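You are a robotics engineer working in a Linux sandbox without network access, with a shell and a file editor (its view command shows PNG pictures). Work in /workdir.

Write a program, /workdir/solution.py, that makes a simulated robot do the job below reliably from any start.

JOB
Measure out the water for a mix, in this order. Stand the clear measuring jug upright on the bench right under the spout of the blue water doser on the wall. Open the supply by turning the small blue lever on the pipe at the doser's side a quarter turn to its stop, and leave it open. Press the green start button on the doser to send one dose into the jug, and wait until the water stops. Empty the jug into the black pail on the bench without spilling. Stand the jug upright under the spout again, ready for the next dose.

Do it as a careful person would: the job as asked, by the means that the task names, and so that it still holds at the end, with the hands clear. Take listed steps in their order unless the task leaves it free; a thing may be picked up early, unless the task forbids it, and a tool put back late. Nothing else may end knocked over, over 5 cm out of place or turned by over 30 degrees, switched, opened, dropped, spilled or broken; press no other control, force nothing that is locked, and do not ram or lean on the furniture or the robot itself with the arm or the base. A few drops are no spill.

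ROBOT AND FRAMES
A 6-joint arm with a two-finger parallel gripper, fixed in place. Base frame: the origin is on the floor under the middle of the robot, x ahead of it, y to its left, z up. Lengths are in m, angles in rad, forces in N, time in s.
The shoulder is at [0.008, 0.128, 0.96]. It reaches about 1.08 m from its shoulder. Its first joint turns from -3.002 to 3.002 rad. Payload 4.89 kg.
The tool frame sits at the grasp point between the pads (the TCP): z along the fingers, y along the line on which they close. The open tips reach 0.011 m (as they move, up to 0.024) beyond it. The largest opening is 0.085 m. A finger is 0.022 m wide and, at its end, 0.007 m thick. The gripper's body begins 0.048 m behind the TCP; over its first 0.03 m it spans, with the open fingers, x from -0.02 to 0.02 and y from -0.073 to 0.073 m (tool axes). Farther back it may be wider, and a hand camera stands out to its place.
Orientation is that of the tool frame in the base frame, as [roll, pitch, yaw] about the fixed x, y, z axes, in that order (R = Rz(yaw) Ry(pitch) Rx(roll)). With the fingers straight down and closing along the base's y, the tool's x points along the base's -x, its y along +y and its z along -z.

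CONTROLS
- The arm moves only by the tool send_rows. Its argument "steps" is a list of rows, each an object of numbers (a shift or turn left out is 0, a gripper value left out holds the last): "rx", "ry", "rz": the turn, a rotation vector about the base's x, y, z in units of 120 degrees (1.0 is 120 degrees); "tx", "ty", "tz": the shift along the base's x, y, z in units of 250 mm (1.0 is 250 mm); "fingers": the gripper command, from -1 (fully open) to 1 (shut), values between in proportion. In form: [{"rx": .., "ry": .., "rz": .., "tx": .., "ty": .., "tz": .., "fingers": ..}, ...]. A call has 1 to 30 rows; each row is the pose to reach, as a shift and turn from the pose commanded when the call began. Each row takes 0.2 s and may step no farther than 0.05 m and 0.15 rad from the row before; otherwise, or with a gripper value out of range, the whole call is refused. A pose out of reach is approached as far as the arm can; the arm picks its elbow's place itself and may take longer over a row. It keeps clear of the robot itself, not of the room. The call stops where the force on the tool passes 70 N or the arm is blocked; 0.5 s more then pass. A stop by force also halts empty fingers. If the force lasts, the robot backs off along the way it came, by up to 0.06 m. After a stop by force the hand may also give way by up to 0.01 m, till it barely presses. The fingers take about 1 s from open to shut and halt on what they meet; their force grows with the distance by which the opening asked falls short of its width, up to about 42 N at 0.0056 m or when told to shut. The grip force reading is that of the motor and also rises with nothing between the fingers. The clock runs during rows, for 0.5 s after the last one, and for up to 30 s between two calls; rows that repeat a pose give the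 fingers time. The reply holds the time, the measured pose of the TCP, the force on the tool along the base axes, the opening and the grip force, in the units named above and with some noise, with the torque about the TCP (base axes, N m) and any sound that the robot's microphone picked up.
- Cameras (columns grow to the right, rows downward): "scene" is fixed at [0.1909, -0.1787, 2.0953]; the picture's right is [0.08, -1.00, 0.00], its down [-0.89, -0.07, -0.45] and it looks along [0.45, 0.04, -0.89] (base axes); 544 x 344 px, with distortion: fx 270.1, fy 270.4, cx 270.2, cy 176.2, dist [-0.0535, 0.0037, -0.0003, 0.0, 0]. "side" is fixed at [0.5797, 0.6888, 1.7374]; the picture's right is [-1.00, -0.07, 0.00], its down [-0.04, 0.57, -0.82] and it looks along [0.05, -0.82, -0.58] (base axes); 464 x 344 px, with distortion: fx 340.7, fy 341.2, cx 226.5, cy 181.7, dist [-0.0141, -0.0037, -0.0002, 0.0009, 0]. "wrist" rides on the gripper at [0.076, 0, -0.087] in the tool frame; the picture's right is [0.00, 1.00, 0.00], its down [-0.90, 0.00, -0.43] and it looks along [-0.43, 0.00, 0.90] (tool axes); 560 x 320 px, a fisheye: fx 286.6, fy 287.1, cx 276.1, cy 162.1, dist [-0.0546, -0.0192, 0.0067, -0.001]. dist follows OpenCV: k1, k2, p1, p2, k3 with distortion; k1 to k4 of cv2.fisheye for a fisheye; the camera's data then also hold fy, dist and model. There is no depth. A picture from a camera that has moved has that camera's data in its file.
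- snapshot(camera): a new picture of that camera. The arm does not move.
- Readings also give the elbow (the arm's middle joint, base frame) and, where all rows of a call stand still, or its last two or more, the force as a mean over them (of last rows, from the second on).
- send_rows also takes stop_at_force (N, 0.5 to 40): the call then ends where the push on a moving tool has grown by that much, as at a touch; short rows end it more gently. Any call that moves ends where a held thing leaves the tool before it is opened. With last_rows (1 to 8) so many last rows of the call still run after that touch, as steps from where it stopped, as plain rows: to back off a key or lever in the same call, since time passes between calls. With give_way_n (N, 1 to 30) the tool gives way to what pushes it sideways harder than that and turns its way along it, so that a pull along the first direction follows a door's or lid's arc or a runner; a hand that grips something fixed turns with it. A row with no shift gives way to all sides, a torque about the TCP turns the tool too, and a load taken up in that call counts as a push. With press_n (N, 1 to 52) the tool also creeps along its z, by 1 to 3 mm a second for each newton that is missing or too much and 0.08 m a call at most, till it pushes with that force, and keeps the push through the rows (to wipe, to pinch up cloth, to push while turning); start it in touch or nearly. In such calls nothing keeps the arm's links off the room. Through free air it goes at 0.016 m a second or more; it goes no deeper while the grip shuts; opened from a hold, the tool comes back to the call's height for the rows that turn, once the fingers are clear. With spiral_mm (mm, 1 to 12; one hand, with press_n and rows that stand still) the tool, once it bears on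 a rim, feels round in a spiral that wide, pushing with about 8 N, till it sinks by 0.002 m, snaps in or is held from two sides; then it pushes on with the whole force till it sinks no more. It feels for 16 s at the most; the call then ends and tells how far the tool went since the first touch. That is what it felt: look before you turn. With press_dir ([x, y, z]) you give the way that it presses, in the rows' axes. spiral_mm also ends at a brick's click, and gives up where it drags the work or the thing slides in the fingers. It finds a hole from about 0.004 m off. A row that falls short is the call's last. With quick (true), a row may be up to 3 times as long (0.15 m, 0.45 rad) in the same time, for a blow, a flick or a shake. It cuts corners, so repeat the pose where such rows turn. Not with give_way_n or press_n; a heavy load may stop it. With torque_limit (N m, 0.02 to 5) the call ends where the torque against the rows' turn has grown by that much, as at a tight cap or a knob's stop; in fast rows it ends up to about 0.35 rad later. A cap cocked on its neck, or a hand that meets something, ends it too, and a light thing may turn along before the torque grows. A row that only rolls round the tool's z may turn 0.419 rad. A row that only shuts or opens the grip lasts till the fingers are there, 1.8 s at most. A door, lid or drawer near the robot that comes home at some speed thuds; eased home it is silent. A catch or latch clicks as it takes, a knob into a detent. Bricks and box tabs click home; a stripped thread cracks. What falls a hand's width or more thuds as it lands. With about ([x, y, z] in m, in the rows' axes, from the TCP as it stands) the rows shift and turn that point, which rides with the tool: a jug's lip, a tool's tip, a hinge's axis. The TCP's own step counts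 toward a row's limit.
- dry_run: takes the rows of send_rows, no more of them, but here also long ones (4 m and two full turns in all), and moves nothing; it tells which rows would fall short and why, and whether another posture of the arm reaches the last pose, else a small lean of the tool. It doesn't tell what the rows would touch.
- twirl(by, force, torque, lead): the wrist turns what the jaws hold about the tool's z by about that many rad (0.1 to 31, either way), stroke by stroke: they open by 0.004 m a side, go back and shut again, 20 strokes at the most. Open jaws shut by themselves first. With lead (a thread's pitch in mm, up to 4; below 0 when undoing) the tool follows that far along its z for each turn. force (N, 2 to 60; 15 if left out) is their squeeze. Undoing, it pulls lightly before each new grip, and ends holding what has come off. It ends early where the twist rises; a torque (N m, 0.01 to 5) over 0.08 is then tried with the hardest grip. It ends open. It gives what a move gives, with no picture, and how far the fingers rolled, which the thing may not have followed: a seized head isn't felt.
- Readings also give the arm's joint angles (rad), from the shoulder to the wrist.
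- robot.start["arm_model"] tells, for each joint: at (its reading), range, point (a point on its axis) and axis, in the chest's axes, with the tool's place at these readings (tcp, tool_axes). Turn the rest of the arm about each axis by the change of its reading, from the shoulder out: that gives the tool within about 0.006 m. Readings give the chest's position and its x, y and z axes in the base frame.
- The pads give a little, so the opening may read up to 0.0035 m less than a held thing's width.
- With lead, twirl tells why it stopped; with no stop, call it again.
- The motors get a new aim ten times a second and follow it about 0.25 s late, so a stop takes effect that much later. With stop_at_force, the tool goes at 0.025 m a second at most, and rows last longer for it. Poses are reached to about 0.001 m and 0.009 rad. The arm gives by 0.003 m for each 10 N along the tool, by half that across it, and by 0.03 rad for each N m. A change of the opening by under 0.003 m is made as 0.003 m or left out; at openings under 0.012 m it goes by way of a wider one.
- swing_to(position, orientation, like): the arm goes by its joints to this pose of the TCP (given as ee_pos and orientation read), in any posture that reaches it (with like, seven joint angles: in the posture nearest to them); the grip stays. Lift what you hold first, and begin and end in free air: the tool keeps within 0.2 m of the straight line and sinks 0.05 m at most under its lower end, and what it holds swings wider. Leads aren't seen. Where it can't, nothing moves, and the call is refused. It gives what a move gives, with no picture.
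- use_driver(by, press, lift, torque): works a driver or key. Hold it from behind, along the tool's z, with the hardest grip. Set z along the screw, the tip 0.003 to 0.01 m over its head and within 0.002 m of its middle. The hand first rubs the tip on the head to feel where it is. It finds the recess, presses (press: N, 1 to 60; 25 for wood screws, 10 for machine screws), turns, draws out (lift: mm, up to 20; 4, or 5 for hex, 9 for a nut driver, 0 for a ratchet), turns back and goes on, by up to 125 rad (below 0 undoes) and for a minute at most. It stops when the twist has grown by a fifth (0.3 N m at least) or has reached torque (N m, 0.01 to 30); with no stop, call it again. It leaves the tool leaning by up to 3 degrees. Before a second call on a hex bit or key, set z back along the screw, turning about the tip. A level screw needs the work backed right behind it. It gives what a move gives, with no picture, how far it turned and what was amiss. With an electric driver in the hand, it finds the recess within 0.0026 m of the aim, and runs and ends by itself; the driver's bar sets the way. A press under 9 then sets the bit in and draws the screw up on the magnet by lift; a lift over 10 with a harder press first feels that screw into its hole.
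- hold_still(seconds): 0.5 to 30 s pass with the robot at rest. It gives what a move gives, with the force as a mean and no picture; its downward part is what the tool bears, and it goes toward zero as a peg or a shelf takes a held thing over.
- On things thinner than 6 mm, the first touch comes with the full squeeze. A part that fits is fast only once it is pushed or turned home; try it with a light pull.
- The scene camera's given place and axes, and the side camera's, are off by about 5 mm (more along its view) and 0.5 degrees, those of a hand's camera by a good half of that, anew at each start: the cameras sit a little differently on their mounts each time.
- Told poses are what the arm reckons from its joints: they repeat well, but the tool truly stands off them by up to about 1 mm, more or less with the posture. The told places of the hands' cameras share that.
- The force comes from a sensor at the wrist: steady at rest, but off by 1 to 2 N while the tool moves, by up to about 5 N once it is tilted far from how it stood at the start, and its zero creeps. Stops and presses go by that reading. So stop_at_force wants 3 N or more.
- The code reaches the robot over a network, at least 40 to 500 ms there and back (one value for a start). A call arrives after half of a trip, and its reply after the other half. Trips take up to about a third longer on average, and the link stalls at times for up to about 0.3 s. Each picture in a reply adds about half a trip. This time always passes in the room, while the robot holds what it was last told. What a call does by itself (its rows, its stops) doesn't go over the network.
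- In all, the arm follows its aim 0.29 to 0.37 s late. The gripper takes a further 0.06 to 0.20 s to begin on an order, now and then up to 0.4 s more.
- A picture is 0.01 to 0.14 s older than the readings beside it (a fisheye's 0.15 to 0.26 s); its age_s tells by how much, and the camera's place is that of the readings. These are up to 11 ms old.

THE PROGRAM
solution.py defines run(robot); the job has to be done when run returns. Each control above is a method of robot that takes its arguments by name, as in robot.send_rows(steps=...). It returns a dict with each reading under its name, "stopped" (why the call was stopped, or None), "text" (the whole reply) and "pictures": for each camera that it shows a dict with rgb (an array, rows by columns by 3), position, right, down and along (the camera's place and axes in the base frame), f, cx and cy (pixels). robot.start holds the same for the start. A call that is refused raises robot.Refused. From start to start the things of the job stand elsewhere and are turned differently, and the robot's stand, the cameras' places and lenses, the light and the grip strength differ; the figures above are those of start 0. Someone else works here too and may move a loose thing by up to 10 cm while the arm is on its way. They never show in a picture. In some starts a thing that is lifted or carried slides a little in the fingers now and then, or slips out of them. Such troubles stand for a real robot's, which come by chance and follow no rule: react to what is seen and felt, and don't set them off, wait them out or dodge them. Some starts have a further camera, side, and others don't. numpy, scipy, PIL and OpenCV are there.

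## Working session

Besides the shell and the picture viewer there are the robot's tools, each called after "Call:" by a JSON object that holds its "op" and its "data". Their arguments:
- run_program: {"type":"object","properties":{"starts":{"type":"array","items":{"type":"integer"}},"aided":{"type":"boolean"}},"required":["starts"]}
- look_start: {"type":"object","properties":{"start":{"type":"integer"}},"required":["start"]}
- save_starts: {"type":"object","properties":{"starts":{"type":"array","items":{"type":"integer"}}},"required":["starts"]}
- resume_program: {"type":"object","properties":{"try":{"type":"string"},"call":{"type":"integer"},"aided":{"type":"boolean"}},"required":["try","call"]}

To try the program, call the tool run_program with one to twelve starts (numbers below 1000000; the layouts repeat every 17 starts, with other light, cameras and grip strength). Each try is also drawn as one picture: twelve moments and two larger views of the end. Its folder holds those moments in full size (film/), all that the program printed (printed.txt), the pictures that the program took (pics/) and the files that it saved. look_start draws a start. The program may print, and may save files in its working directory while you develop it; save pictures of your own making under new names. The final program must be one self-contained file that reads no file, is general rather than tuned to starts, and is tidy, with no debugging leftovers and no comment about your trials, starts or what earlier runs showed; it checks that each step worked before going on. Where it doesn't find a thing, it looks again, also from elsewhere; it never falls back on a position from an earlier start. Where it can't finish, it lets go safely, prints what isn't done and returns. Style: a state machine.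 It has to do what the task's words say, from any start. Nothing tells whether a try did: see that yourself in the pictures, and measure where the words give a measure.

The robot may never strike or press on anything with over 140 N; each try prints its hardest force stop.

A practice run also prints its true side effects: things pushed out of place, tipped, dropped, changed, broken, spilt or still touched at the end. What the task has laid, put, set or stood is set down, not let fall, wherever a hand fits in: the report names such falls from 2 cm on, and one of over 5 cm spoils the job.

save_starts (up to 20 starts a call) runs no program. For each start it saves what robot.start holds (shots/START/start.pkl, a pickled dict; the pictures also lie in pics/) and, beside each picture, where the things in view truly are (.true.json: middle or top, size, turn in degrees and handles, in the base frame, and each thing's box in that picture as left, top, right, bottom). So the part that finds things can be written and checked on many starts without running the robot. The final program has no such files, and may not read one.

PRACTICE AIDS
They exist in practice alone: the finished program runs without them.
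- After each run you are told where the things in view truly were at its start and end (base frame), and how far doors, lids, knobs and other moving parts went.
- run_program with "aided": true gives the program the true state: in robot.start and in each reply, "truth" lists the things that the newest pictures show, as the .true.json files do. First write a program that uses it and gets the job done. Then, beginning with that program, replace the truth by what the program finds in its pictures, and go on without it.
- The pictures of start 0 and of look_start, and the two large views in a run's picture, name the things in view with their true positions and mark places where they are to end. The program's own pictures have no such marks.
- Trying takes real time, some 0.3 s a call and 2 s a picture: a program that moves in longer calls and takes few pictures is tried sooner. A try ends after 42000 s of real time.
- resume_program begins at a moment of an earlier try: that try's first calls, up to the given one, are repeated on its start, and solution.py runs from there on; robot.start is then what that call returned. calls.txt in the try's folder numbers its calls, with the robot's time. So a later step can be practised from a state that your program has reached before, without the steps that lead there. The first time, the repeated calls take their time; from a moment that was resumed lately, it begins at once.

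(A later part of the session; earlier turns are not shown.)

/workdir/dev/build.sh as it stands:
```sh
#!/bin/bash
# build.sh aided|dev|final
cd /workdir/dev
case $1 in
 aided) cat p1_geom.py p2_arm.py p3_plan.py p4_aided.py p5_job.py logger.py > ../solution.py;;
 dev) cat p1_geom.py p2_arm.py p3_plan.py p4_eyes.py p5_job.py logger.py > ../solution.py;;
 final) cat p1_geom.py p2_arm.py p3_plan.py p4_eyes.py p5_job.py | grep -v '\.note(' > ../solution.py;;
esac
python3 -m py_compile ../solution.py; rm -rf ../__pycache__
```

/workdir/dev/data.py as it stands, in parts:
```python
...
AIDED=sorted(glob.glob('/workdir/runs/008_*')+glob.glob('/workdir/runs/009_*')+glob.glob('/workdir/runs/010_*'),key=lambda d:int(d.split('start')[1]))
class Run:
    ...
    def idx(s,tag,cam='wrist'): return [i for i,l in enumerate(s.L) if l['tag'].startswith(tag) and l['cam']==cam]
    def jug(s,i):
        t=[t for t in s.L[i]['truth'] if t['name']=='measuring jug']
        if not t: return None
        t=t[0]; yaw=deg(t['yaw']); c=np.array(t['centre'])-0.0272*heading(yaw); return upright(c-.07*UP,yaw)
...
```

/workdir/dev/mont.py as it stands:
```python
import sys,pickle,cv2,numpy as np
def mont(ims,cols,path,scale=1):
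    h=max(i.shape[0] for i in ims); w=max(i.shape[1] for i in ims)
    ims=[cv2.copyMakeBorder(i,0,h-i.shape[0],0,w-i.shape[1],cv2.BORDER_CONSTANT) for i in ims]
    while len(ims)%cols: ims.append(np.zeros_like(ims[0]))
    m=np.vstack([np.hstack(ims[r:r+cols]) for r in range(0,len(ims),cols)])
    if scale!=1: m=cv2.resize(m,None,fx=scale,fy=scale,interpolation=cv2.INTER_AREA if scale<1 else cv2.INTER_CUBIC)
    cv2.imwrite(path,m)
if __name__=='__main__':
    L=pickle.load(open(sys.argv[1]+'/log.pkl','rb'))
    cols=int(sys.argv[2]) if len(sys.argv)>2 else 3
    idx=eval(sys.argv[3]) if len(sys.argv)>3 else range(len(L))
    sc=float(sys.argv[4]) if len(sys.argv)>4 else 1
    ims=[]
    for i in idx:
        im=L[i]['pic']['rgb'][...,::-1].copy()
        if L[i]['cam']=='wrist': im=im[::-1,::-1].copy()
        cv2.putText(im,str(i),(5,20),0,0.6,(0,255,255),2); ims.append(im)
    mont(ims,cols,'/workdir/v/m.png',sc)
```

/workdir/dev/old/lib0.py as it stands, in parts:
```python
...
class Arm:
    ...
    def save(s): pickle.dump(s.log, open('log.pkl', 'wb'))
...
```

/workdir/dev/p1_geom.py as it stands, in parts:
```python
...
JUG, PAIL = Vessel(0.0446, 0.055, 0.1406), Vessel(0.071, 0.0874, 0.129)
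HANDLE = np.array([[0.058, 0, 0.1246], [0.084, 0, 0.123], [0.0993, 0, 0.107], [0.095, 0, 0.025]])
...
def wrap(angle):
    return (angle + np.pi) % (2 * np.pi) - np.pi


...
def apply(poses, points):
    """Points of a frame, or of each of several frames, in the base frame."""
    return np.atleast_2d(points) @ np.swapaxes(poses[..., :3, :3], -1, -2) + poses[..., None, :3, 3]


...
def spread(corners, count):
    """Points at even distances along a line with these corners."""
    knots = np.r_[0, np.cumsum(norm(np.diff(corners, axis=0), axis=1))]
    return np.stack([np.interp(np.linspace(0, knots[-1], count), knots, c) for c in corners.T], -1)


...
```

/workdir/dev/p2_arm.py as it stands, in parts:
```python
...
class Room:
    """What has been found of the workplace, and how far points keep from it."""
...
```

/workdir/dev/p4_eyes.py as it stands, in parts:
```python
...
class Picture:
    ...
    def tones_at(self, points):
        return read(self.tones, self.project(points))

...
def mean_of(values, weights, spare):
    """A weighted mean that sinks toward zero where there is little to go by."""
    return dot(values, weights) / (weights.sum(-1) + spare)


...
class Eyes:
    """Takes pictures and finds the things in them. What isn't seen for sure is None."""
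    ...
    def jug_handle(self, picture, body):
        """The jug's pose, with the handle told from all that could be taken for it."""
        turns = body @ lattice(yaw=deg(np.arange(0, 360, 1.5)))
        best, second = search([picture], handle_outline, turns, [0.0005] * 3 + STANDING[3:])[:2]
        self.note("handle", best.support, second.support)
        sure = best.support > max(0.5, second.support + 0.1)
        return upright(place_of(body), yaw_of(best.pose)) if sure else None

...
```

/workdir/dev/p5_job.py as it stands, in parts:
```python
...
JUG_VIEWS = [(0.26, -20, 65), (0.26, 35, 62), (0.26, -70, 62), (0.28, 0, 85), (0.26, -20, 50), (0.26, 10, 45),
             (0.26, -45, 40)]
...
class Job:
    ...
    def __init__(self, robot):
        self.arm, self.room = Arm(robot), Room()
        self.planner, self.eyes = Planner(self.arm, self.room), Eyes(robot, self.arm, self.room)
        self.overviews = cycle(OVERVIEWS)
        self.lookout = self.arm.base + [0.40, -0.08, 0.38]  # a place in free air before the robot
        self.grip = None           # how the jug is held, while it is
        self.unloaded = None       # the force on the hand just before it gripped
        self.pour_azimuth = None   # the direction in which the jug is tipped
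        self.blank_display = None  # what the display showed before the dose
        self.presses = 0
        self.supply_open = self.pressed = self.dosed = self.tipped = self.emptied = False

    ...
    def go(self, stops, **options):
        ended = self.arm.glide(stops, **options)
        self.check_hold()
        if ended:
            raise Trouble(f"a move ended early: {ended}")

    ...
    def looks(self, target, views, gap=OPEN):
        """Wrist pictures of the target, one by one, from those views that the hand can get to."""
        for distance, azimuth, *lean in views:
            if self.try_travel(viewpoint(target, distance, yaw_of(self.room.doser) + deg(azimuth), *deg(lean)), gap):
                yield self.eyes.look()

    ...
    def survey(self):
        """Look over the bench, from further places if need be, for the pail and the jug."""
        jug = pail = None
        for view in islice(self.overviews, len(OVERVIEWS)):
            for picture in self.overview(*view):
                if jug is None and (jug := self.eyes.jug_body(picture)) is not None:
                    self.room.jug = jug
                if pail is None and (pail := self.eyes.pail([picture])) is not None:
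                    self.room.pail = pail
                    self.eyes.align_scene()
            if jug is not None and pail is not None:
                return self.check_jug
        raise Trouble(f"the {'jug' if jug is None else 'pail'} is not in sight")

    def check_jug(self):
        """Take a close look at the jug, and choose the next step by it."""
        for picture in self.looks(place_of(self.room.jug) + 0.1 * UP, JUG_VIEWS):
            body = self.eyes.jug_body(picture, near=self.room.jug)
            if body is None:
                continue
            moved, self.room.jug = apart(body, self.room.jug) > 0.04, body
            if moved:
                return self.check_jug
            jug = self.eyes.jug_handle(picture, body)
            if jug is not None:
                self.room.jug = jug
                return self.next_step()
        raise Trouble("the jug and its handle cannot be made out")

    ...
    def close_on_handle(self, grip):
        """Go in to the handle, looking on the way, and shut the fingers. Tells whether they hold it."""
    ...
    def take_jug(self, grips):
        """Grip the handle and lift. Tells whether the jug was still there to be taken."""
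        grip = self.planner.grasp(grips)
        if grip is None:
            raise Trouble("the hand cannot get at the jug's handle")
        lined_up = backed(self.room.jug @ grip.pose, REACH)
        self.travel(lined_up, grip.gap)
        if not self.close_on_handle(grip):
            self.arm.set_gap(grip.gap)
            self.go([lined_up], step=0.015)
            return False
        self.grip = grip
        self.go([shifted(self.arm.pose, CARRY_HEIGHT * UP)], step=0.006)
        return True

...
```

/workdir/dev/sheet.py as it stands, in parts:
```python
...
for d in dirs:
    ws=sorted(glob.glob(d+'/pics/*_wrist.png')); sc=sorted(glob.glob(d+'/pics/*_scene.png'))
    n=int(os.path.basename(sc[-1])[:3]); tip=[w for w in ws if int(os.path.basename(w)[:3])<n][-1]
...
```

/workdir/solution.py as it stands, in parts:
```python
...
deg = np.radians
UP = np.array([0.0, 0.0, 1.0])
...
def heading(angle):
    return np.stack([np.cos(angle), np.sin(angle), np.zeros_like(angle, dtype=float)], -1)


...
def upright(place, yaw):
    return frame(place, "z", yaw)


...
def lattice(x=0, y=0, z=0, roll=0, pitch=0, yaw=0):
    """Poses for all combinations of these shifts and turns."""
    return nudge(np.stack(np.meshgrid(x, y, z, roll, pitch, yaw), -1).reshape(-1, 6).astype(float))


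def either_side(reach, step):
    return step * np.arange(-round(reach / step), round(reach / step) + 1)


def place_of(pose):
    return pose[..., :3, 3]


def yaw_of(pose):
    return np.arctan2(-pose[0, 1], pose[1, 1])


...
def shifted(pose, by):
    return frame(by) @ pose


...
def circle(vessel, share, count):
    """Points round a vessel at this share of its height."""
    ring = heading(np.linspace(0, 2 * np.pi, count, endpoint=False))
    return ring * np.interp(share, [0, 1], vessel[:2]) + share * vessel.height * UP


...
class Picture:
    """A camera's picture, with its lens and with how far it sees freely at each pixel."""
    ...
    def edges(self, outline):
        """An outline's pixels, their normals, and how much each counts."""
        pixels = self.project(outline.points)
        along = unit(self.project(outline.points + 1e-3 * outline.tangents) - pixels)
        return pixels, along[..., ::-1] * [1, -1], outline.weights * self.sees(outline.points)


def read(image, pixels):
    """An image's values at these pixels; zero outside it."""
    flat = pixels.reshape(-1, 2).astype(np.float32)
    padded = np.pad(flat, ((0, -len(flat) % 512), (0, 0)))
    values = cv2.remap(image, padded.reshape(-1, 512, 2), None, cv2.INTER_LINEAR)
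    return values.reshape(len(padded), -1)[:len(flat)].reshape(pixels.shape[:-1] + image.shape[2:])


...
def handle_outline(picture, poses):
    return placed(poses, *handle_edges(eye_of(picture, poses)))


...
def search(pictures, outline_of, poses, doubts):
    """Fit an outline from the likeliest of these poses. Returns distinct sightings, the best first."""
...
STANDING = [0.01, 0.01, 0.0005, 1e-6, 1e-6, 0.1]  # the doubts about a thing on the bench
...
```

```bash
cd /workdir; cmp solution.py dev/final_v2.py && echo same; python3 - <<'E'
import cv2, numpy as np, glob, os, json
dirs=sorted(glob.glob('runs/016_start*'))+sorted(glob.glob('runs/018_start*'))
cells=[]
for d in dirs:
    ws=sorted(glob.glob(d+'/pics/*_wrist.png')); sc=sorted(glob.glob(d+'/pics/*_scene.png'))
    num=lambda f:int(os.path.basename(f)[:3])
    tip=[w for w in ws if num(w)<num(sc[-1])][-1]; after=[w for w in ws if num(w)>num(sc[-1])][0]
    T=[cv2.imread(tip)[:,20:520],cv2.imread(ws[-2])[40:280,150:430],cv2.imread(ws[-1])[90:250,180:420]]
    end=cv2.imread(d+'/film.png')[600:,:636]
    T.append(cv2.imread(sorted(glob.glob(d+'/film/*.png'))[-1]))
    T=[cv2.resize(t,(int(t.shape[1]*160/t.shape[0]),160),interpolation=cv2.INTER_AREA) for t in T]
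    c=np.pad(np.hstack(T),((0,4),(0,8),(0,0))); cv2.putText(c,d.split('start')[1],(3,16),0,0.6,(0,0,255),2); cells.append(c)
for k in (0,1):
    C=cells[12*k:12*k+12]; cv2.imwrite(f'dev/sheet_v2_{k}.png',np.vstack([np.hstack(C[i:i+2]) for i in range(0,12,2)]))
rows=[]
for s,a in ((524,7),(612345,7),(64001,7),(130577,7),(7013,7),(523,-12)):
    ws=sorted(glob.glob(f'runs/018_start{s}/pics/*_wrist.png'))[a:]
    if s==612345: ws=ws[:3]+ws[7:]
    T=[]
    for w in ws[:6]:
        t=cv2.resize(cv2.imread(w),(322,184),interpolation=cv2.INTER_AREA); cv2.putText(t,f'{s} '+os.path.basename(w)[:3],(3,16),0,0.6,(0,0,255),2); T.append(t)
    rows.append(np.hstack(T))
cv2.imwrite('dev/chk_regrip3.png',np.vstack(rows))
# jug axis from the reported middle (which lies 0.0255 m toward the handle) against the spout's line
E=[(.794,-.124,79,.79,-.15),(.744,-.174,80,.74,-.2),(.793,-.175,80,.79,-.2),(.743,-.176,80,.74,-.2),(.693,-.175,80,.69,-.2),(.744,-.173,81,.74,-.2),(.694,-.126,81,.69,-.15),(.742,-.174,81,.74,-.2),(.793,-.175,80,.79,-.2),(.794,-.173,79,.79,-.2),(.794,-.124,80,.79,-.15),(.741,-.119,76,.74,-.15),
(.694,-.123,81,.69,-.15),(.798,-.179,65,.79,-.2),(.742,-.175,80,.74,-.2),(.743,-.174,81,.74,-.2),(.694,-.175,80,.69,-.2),(.794,-.174,81,.79,-.2),(.794,-.174,80,.79,-.2),(.793,-.177,80,.79,-.2),(.793,-.124,81,.79,-.15),(.743,-.174,80,.74,-.2),(.744,-.175,80,.74,-.2),(.745,-.173,80,.74,-.2)]
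print([round(1000*float(np.hypot(x-.0255*np.cos(np.radians(a))-dx,y-.0255*np.sin(np.radians(a))-dy)),1) for x,y,a,dx,dy in E])
E
sed -n 21,42p runs/018_start524/calls.txt | tr '\n' ';'
```

```text
same
[1.3, 1.0, 1.4, 1.8, 1.4, 1.8, 1.2, 2.1, 1.4, 2.2, 1.0, 8.1, 1.8, 3.5, 2.4, 1.3, 0.4, 0.8, 1.0, 2.5, 1.3, 1.7, 0.4, 2.0]
21 34.9 s send_rows;22 36.1 s hold_still;23 36.3 s snapshot;24 41.0 s send_rows;25 42.1 s hold_still;26 42.3 s snapshot;27 46.7 s send_rows;28 47.8 s hold_still;29 48.0 s snapshot;30 51.3 s send_rows;31 52.6 s hold_still;32 54.4 s send_rows;33 56.2 s send_rows;34 59.0 s send_rows;35 63.4 s send_rows;36 64.5 s hold_still;37 64.7 s snapshot;38 68.2 s send_rows;39 69.4 s hold_still;40 69.5 s snapshot;41 74.6 s send_rows;42 75.8 s hold_still;
```

View /workdir/dev/chk_regrip3.png

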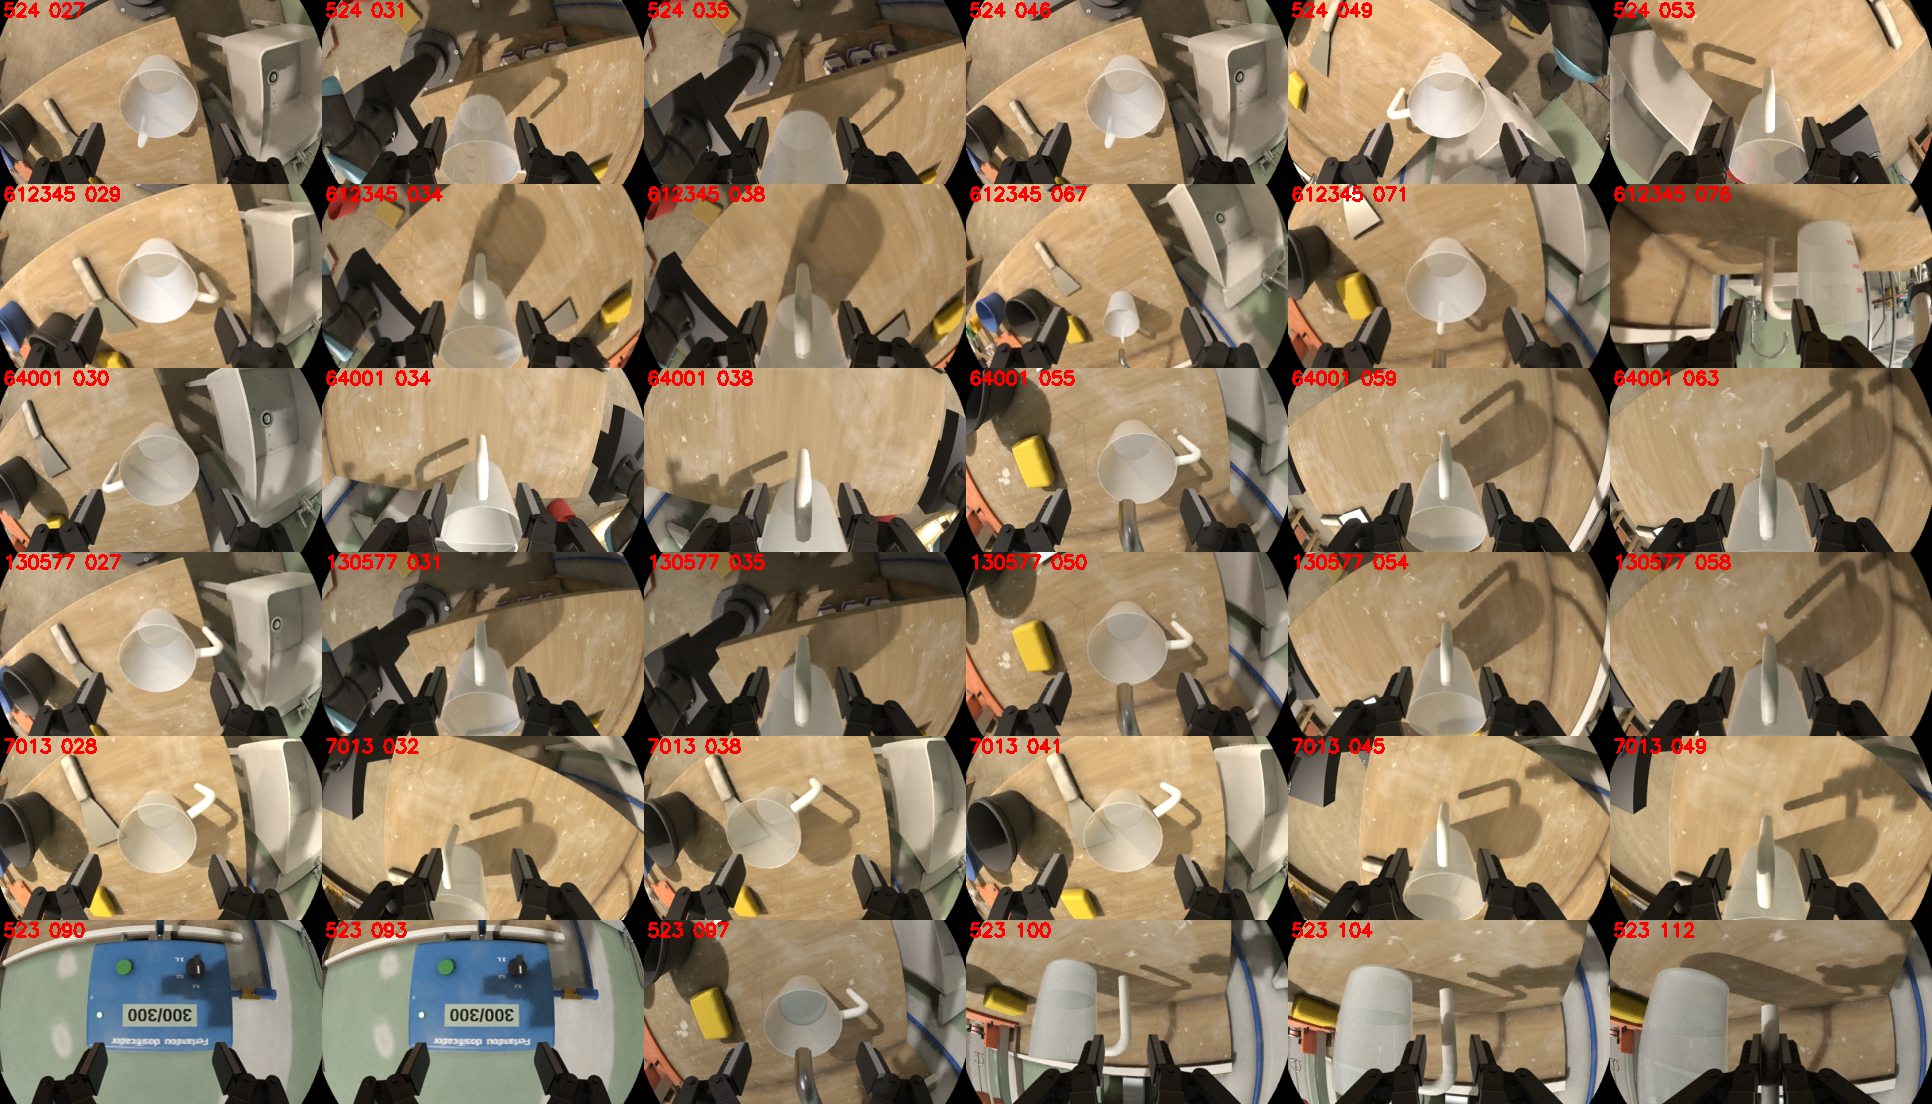

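View /workdir/dev/sheet_v2_0.png

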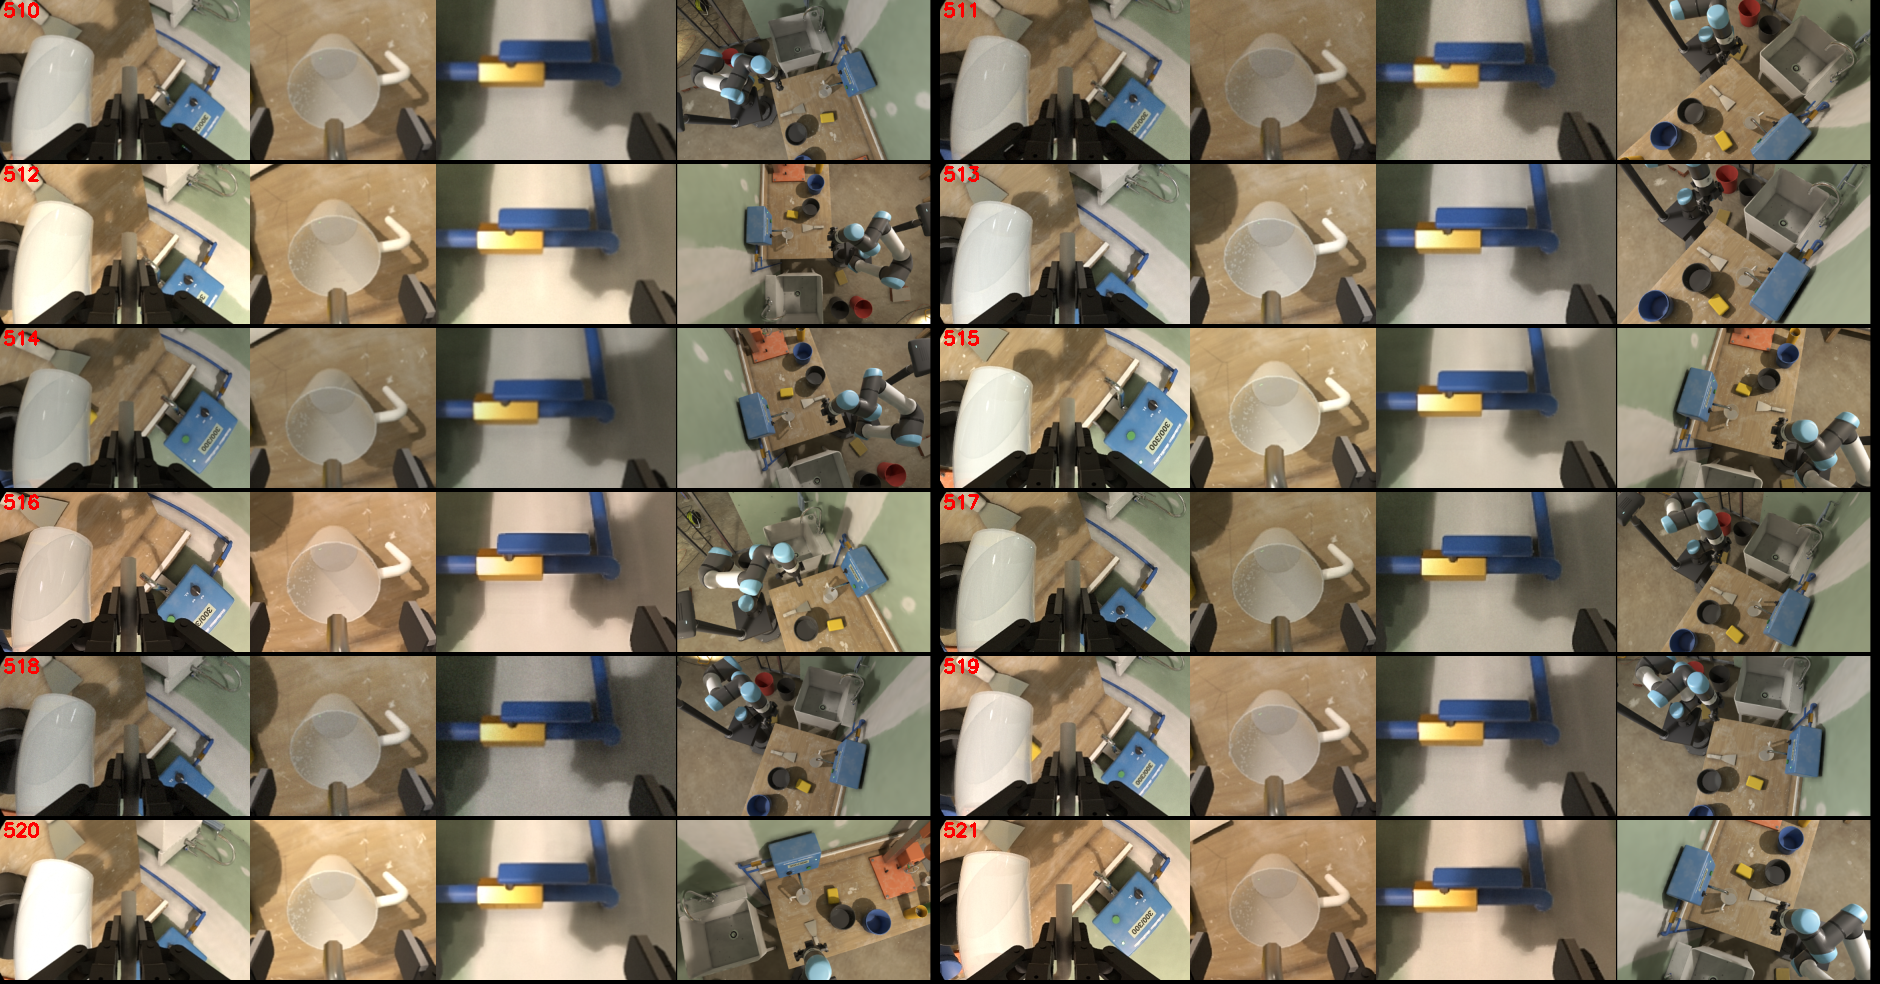

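View /workdir/dev/sheet_v2_1.png

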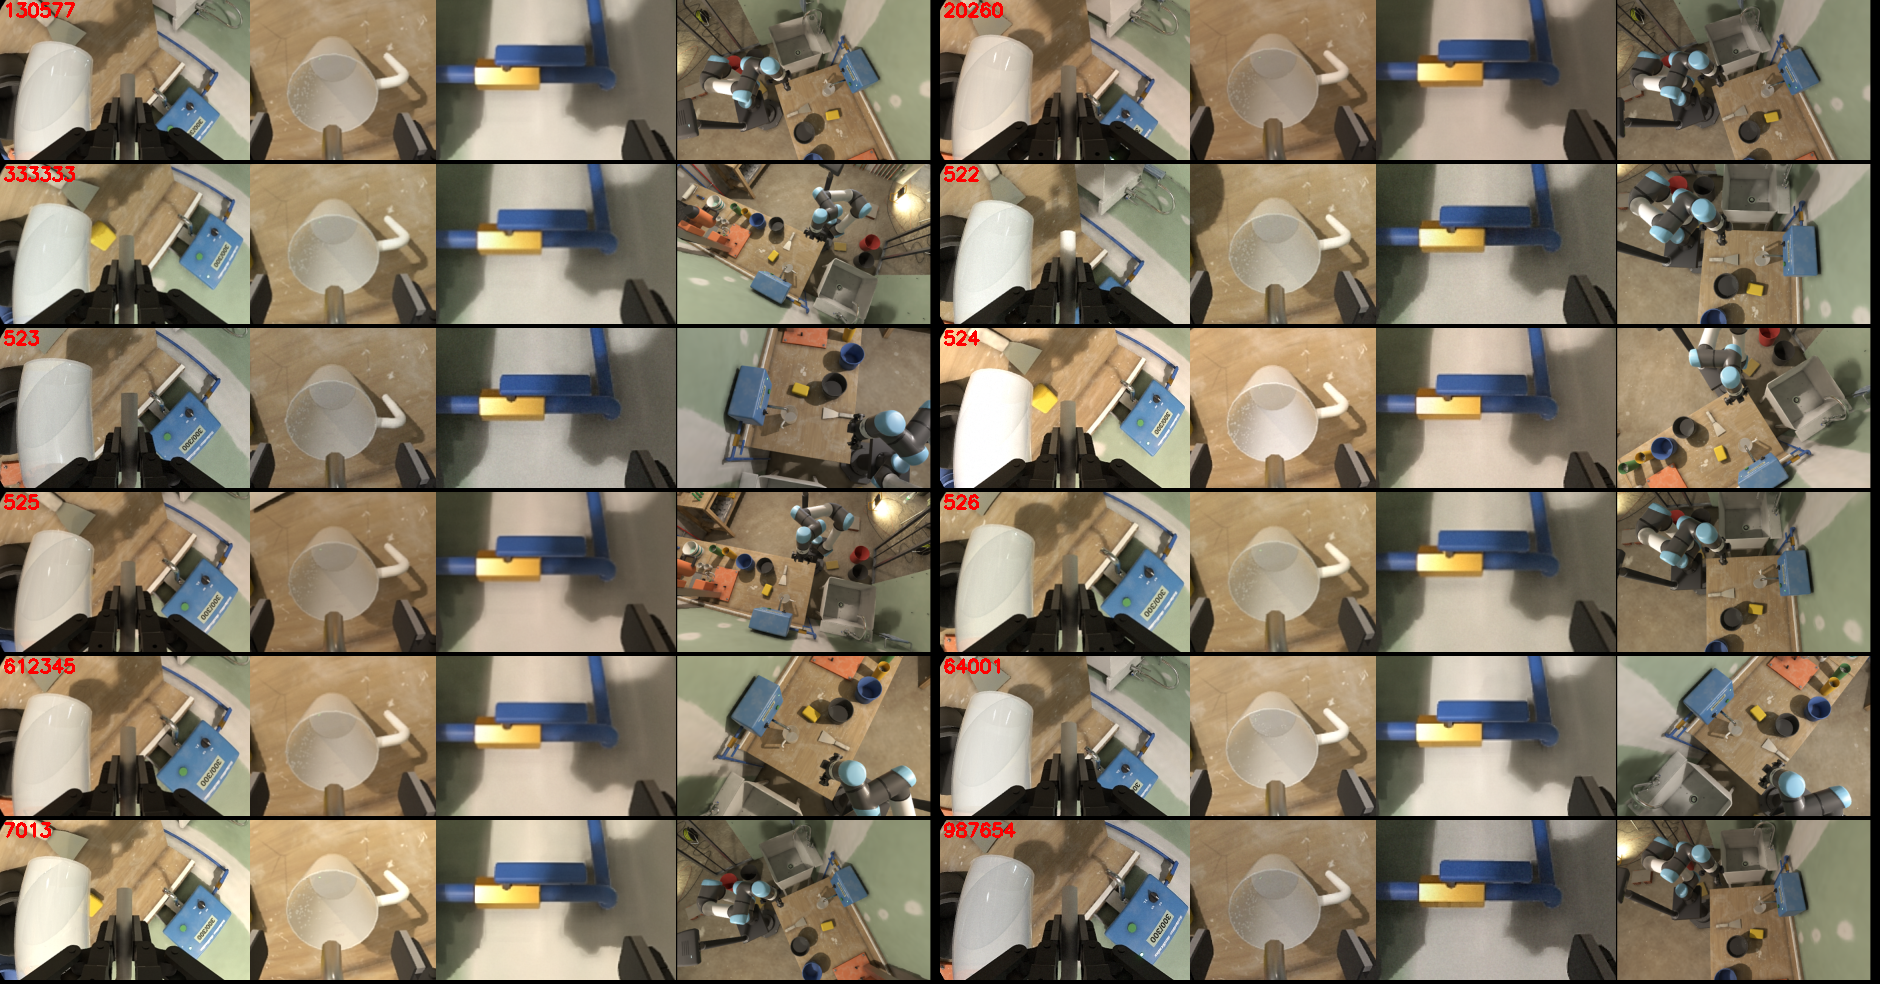

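```bash
cd /workdir/dev; cat data.py; cat > fp.py <<'E'
import json,glob,os,sys
exec(open('/workdir/solution.py').read())
def pic(f):
    j=json.load(open(f[:-4]+'.json')); j['rgb']=cv2.imread(f)[...,::-1].copy(); return Picture(j,np.eye(4))
def draw(f,p,poses):
    im=cv2.resize(cv2.imread(f),None,fx=1.6,fy=1.6,interpolation=cv2.INTER_CUBIC)
    for pose,c in zip(poses,((0,0,255),(0,200,0))):
        px,_,w=p.edges(handle_outline(p,pose))
        for q,k in zip(px,w):
            if k>.1: cv2.circle(im,tuple(np.round((q+.5)*1.6-.5).astype(int).tolist()),1,c,-1)
    return im
T=[]
for n in ('027','046'):
    f=f'/workdir/runs/018_start524/pics/{n}_wrist.png'; p=pic(f)
    true=upright(np.array([.407,-.039,.86])-.0255*heading(deg(-38)),deg(-38))
    body=search([p],body_outline,true@lattice(*[either_side(.009,.003)]*2),STANDING)[0].pose
    S=search([p],handle_outline,body@lattice(yaw=deg(np.arange(0,360,1.5))),[.0005]*3+STANDING[3:])
    print(n,[(round(s.support,2),round(np.degrees(yaw_of(s.pose))),round(p.edges(handle_outline(p,s.pose))[2].sum(),1)) for s in S if s.pose is not None])
    T.append(draw(f,p,[S[0].pose,true]))
cv2.imwrite('fp.png',np.hstack(T))
E
python3 fp.py
```

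```text
import sys,pickle,glob,time; sys.path.insert(0,'/workdir/dev')
import os
_parts=['p1_geom','p2_arm','p3_plan']+(['p4_eyes'] if os.path.exists('/workdir/dev/p4_eyes.py') else ['p4a'])
exec(''.join(open(f'/workdir/dev/{n}.py').read() for n in _parts))
from mont import mont
np.set_printoptions(precision=4,suppress=True,linewidth=170)
AIDED=sorted(glob.glob('/workdir/runs/008_*')+glob.glob('/workdir/runs/009_*')+glob.glob('/workdir/runs/010_*'),key=lambda d:int(d.split('start')[1]))
class Run:
    def __init__(s,d):
        s.d=d; s.name=d.split('/')[-1]; s.L=pickle.load(open(d+'/log.pkl','rb')); s.start,s.calls=pickle.load(open(d+'/calls.pkl','rb')); s.arm=Arm(s)
        st=[t for l in s.L for t in l['truth'] or [] if t['name']=='doser stand']
        s.doser=upright(st[0]['top'],0) if st else None
    def setup(s):
        s.room=Room(); s.eyes=Eyes(s,s.arm,s.room); s.notes=[]; s.eyes.note=lambda *w: s.notes.append(w)
        s.room.doser=s.eyes.doser([s.pic(i) for i in s.idx('measure_doser')+s.idx('find_doser')[-1:]]); return s
    def pic(s,i):
        l=s.L[i]; s.arm.reply=l['reply']; p=s.eyes.picture(l['pic'],l['cam']); p.rgb=l['pic']['rgb']; return p
    def last(s): return '/'.join(f"{x:.2f}".replace('0.','.') for x in s.notes[-1][1:])
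    def true(s,i,name='measuring jug'): return next((t for t in s.L[i]['truth'] or [] if t['name']==name),None)
    def idx(s,tag,cam='wrist'): return [i for i,l in enumerate(s.L) if l['tag'].startswith(tag) and l['cam']==cam]
    def jug(s,i):
        t=[t for t in s.L[i]['truth'] if t['name']=='measuring jug']
        if not t: return None
        t=t[0]; yaw=deg(t['yaw']); c=np.array(t['centre'])-0.0272*heading(yaw); return upright(c-.07*UP,yaw)
    def pail(s,i):
        t=[t for t in s.L[i]['truth'] if t['name']=='mixing pail' and t['centre'][1]>-.57]
        return upright([*t[0]['centre'][:2],.86],0) if t else None
def draw(p,outlines,scale=2,mask=True,flip=True,crop=None,text=''):
    im=np.clip(p.rgb[...,::-1],0,255).astype(np.uint8).copy()
    if mask: im[p.free<.2,2]=np.minimum(im[p.free<.2,2].astype(int)+50,255)
    im=cv2.resize(im,None,fx=scale,fy=scale,interpolation=cv2.INTER_CUBIC)
    for o,col in zip(outlines,[(0,0,255),(0,255,0),(255,0,255),(255,255,0)]):
        px,n,w=p.edges(o)
        for u,ww in zip(px,w):
            if ww>.1: cv2.circle(im,tuple(np.round(((u+.5)*scale-.5)*16).astype(int)),int(16*max(1,scale*.5)),col,-1,cv2.LINE_AA,4)
    if crop:
        c=(p.project(outlines[0].points).mean(0)*scale).astype(int); h=crop*scale
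        im=cv2.copyMakeBorder(im,h,h,h,h,0); c=np.clip(c,0,[im.shape[1]-2*h,im.shape[0]-2*h]); im=im[c[1]:c[1]+2*h,c[0]:c[0]+2*h]
    if flip and p.fisheye: im=im[::-1,::-1].copy()
    cv2.putText(im,text,(5,18),0,0.55,(0,255,255),2)
    return im
def show(ims,cols,scale=1): mont(ims,cols,'/workdir/v/m.png',scale)
027 [(np.float64(0.51), 71, np.float64(18.0)), (np.float64(0.44), -39, np.float64(8.4)), (np.float64(0.39), 39, np.float64(16.5))]
046 [(np.float64(0.45), -39, np.float64(9.7)), (np.float64(0.42), 64, np.float64(18.1)), (np.float64(0.38), 39, np.float64(16.4))]
```

View /workdir/dev/fp.png

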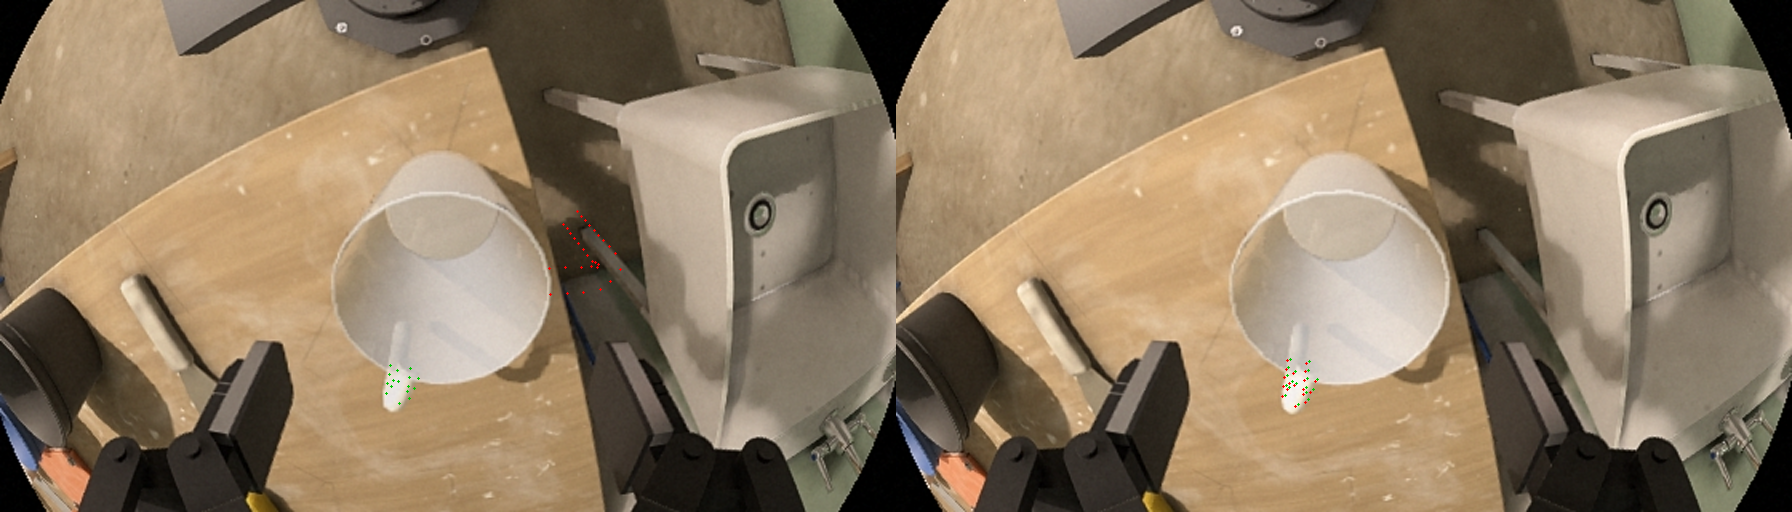

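```bash
cd /workdir/dev; cat > hstat.py <<'E'
from data import *
import json
def lightness(p,pose):
    line=apply(pose,spread(HANDLE,15)); w=p.edges(handle_outline(p,pose))[2][:15]
    bar=mean_of(p.tones_at(line)[:,0],w,1e-6)
    inside=apply(pose,circle(JUG,1,12)*[.7,.7,1])
    return bar-np.median(p.tones_at(inside)[:,0])
R=[]
for d in sorted(glob.glob('/workdir/runs/01[1237]_*'))+AIDED:
    try: r=Run(d)
    except Exception: continue
    r.room=Room(); r.room.doser=r.doser; r.eyes=Eyes(r,r.arm,r.room); r.eyes.note=lambda *w:None
    if r.doser is None: continue
    for i in r.idx('check_jug'):
        t=r.jug(i)
        if t is None: continue
        p=r.pic(i); b=search([p],body_outline,t@lattice(*[either_side(.006,.003)]*2),STANDING)[0].pose
        S=search([p],handle_outline,b@lattice(yaw=deg(np.arange(0,360,1.5))),[.0005]*3+STANDING[3:])
        for s in S:
            if s.pose is not None: R.append((abs(wrap(yaw_of(s.pose)-yaw_of(t)))<deg(8),s.support,lightness(p,s.pose),s is S[0]))
R=np.array(R,float); np.save('hstat.npy',R)
T,F=R[R[:,0]==1],R[R[:,0]==0]
print(len(T),len(F))
print('true support',np.percentile(T[:,1],[0,2,5,10,25,50])); print('true light',np.percentile(T[T[:,1]>.5,2],[0,1,5,25,50,100]))
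print('false support',np.percentile(F[:,1],[50,90,99,100])); print('false, support>.4:',F[F[:,1]>.4][:,1:].round(2).tolist())
j=json.load(open('/workdir/runs/018_start524/pics/027_wrist.json')); j['rgb']=cv2.imread('/workdir/runs/018_start524/pics/027_wrist.png')[...,::-1].copy(); p=Picture(j,np.eye(4))
c=np.array([.407,-.039,.86])-.0272*heading(deg(-38)); print('524',lightness(p,upright(c,deg(71))),lightness(p,upright(c,deg(-38))))
E
timeout 570 python3 hstat.py; grep -n "def jug_handle" -A9 p4_eyes.py
```

```text
197 394
true support [0.3135 0.4193 0.554  0.61   0.7057 0.7486]
true light [-0.042  -0.007   0.0119  0.0822  0.0985  0.1328]
false support [0.2775 0.4166 0.6021 0.6044]
false, support>.4: [[0.48, -0.25, 0.0], [0.42, -0.23, 0.0], [0.57, -0.25, 0.0], [0.6, -0.24, 0.0], [0.6, -0.2, 0.0], [0.6, -0.24, 0.0], [0.57, -1.89, 0.0], [0.57, -0.3, 0.0], [0.4, -0.07, 0.0], [0.4, -0.18, 0.0], [0.41, -0.1, 0.0], [0.43, -0.3, 1.0], [0.42, -0.29, 0.0], [0.42, -0.21, 0.0], [0.51, -0.25, 0.0], [0.5, -0.23, 0.0], [0.42, -0.27, 0.0], [0.42, -0.16, 0.0], [0.6, -0.12, 0.0], [0.6, -0.11, 0.0], [0.6, -0.1, 0.0], [0.6, -0.11, 0.0], [0.47, -0.12, 0.0], [0.46, -0.12, 0.0], [0.43, -0.12, 0.0], [0.5, -0.24, 0.0], [0.5, -0.26, 0.0], [0.46, -0.22, 0.0], [0.54, -0.12, 0.0], [0.52, -0.12, 0.0], [0.52, -0.12, 0.0], [0.57, -0.1, 0.0], [0.54, -0.13, 0.0], [0.55, -0.3, 0.0], [0.54, -0.28, 0.0], [0.49, -0.29, 0.0], [0.41, -0.1, 0.0], [0.57, -0.12, 0.0], [0.43, -0.28, 0.0], [0.46, -0.24, 0.0], [0.43, -0.24, 0.0], [0.53, -0.23, 0.0], [0.45, -0.26, 0.0], [0.44, -0.32, 1.0]]
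524 -0.29398529066039725 0.05557251603778357
351:    def jug_handle(self, picture, body):
352-        """The jug's pose, with the handle told from all that could be taken for it."""
353-        turns = body @ lattice(yaw=deg(np.arange(0, 360, 1.5)))
354-        best, second = search([picture], handle_outline, turns, [0.0005] * 3 + STANDING[3:])[:2]
355-        self.note("handle", best.support, second.support)
356-        sure = best.support > max(0.5, second.support + 0.1)
357-        return upright(place_of(body), yaw_of(best.pose)) if sure else None
358-
359-    def jug_ahead(self, picture):
360-        """The jug's exact pose, from just before its handle; None if it has been moved."""
```

```bash
cd /workdir/dev; python3 - <<'E'
def edit(f,pairs):
    s=open(f).read()
    for a,b in pairs:
        assert s.count(a)==1,a; s=s.replace(a,b)
    open(f,'w').write(s)
edit('p4_eyes.py',[('''        """The jug's pose, with the handle told from all that could be taken for it."""
''','''        """The jug's pose, by its handle. The handle is pale, so a dark outline has to fit much better."""
'''),
('''        sure = best.support > max(0.5, second.support + 0.1)
        return upright(place_of(body), yaw_of(best.pose)) if sure else None
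''','''        if best.support < max(0.5, second.support + 0.1):
            return None
        handle, wall = (np.median(picture.tones_at(apply(best.pose, points))[:, 0])
                        for points in (spread(HANDLE, 15), circle(JUG, 1, 12) * [0.7, 0.7, 1]))
        sure = handle > wall - 0.07 or best.support > 0.66
        return upright(place_of(body), yaw_of(best.pose)) if sure else None
''')])
edit('p5_job.py',[('''        self.presses = 0
''','''        self.missed_grips = 0      # since the jug was last held
        self.presses = 0
'''),
('''        """Take a close look at the jug, and choose the next step by it."""
        for picture in self.looks(place_of(self.room.jug) + 0.1 * UP, JUG_VIEWS):
''','''        """Take a close look at the jug, from another side after a missed grip, and choose the next step."""
        for picture in self.looks(place_of(self.room.jug) + 0.1 * UP, np.roll(JUG_VIEWS, -self.missed_grips, 0)):
'''),
('''        if not self.close_on_handle(grip):
''','''        if not self.close_on_handle(grip):
            self.missed_grips += 1
'''),
('''        self.grip = grip
        self.go([shifted(self.arm.pose, CARRY''','''        self.grip, self.missed_grips = grip, 0
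        self.go([shifted(self.arm.pose, CARRY''')])
E
cat > hstat2.py <<'E'
from data import *
import json
n=acc=bad=old=0; L=[]
for d in sorted(glob.glob('/workdir/runs/01[1237]_*'))+AIDED:
    try: r=Run(d)
    except Exception: continue
    if r.doser is None: continue
    r.room=Room(); r.room.doser=r.doser; r.eyes=Eyes(r,r.arm,r.room); N=[]; r.eyes.note=lambda *w:N.append(w)
    for i in r.idx('check_jug'):
        t=r.jug(i)
        if t is None: continue
        p=r.pic(i); b=search([p],body_outline,t@lattice(*[either_side(.006,.003)]*2),STANDING)[0].pose
        j=r.eyes.jug_handle(p,b); n+=1; old+=N[-1][1]>max(.5,N[-1][2]+.1)
        if j is not None:
            acc+=1; bad+=abs(wrap(yaw_of(j)-yaw_of(t)))>deg(8)
            h,w=(np.median(p.tones_at(apply(j,q))[:,0]) for q in (spread(HANDLE,15),circle(JUG,1,12)*[.7,.7,1])); L.append(h-w)
print('pictures',n,'accepted before',old,'now',acc,'wrong',bad,'light',np.percentile(L,[0,1,5,50]))
f='/workdir/runs/018_start524/pics/027_wrist'; j=json.load(open(f+'.json')); j['rgb']=cv2.imread(f+'.png')[...,::-1].copy(); p=Picture(j,np.eye(4))
c=upright(np.array([.407,-.039,.86])-.0272*heading(deg(-38)),deg(71))
print('524 false handle lightness',np.subtract(*(np.median(p.tones_at(apply(c,q))[:,0]) for q in (spread(HANDLE,15),circle(JUG,1,12)*[.7,.7,1]))))
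E
export OMP_NUM_THREADS=1 OPENBLAS_NUM_THREADS=1; (timeout 500 python3 fuzz.py 300 380 0.03 > fz_a.txt 2>&1 &) ; timeout 540 python3 hstat2.py; for i in $(seq 60); do grep -q '^bad' fz_a.txt && break; sleep 4; done; cut -c1-260 fz_a.txt
./build.sh final; cd ..; awk 'length>120{print FILENAME": "FNR": "length}' solution.py; diff dev/final_v2.py solution.py; cp solution.py dev/final_v3.py
```

```text
pictures 197 accepted before 186 now 186 wrong 0 light [-0.0758 -0.0577 -0.0224  0.1047]
524 false handle lightness -0.2556491
335 BAD doser [ 0.71 -0.18] jug [-0.3  0.1] 161 pail [-0.32 -0.29] ['jug@63->-0.08,0.00,82'] ['the jug is too light to hold a dose'] 11 water 1
bad 1 of 80
844c844
<         """The jug's pose, with the handle told from all that could be taken for it."""
---
>         """The jug's pose, by its handle. The handle is pale, so a dark outline has to fit much better."""
847c847,851
<         sure = best.support > max(0.5, second.support + 0.1)
---
>         if best.support < max(0.5, second.support + 0.1):
>             return None
>         handle, wall = (np.median(picture.tones_at(apply(best.pose, points))[:, 0])
>                         for points in (spread(HANDLE, 15), circle(JUG, 1, 12) * [0.7, 0.7, 1]))
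>         sure = handle > wall - 0.07 or best.support > 0.66
942a947
>         self.missed_grips = 0      # since the jug was last held
1045,1046c1050,1051
<         """Take a close look at the jug, and choose the next step by it."""
<         for picture in self.looks(place_of(self.room.jug) + 0.1 * UP, JUG_VIEWS):
---
>         """Take a close look at the jug, from another side after a missed grip, and choose the next step."""
>         for picture in self.looks(place_of(self.room.jug) + 0.1 * UP, np.roll(JUG_VIEWS, -self.missed_grips, 0)):
1089a1095
>             self.missed_grips += 1
1093c1099
<         self.grip = grip
---
>         self.grip, self.missed_grips = grip, 0
```

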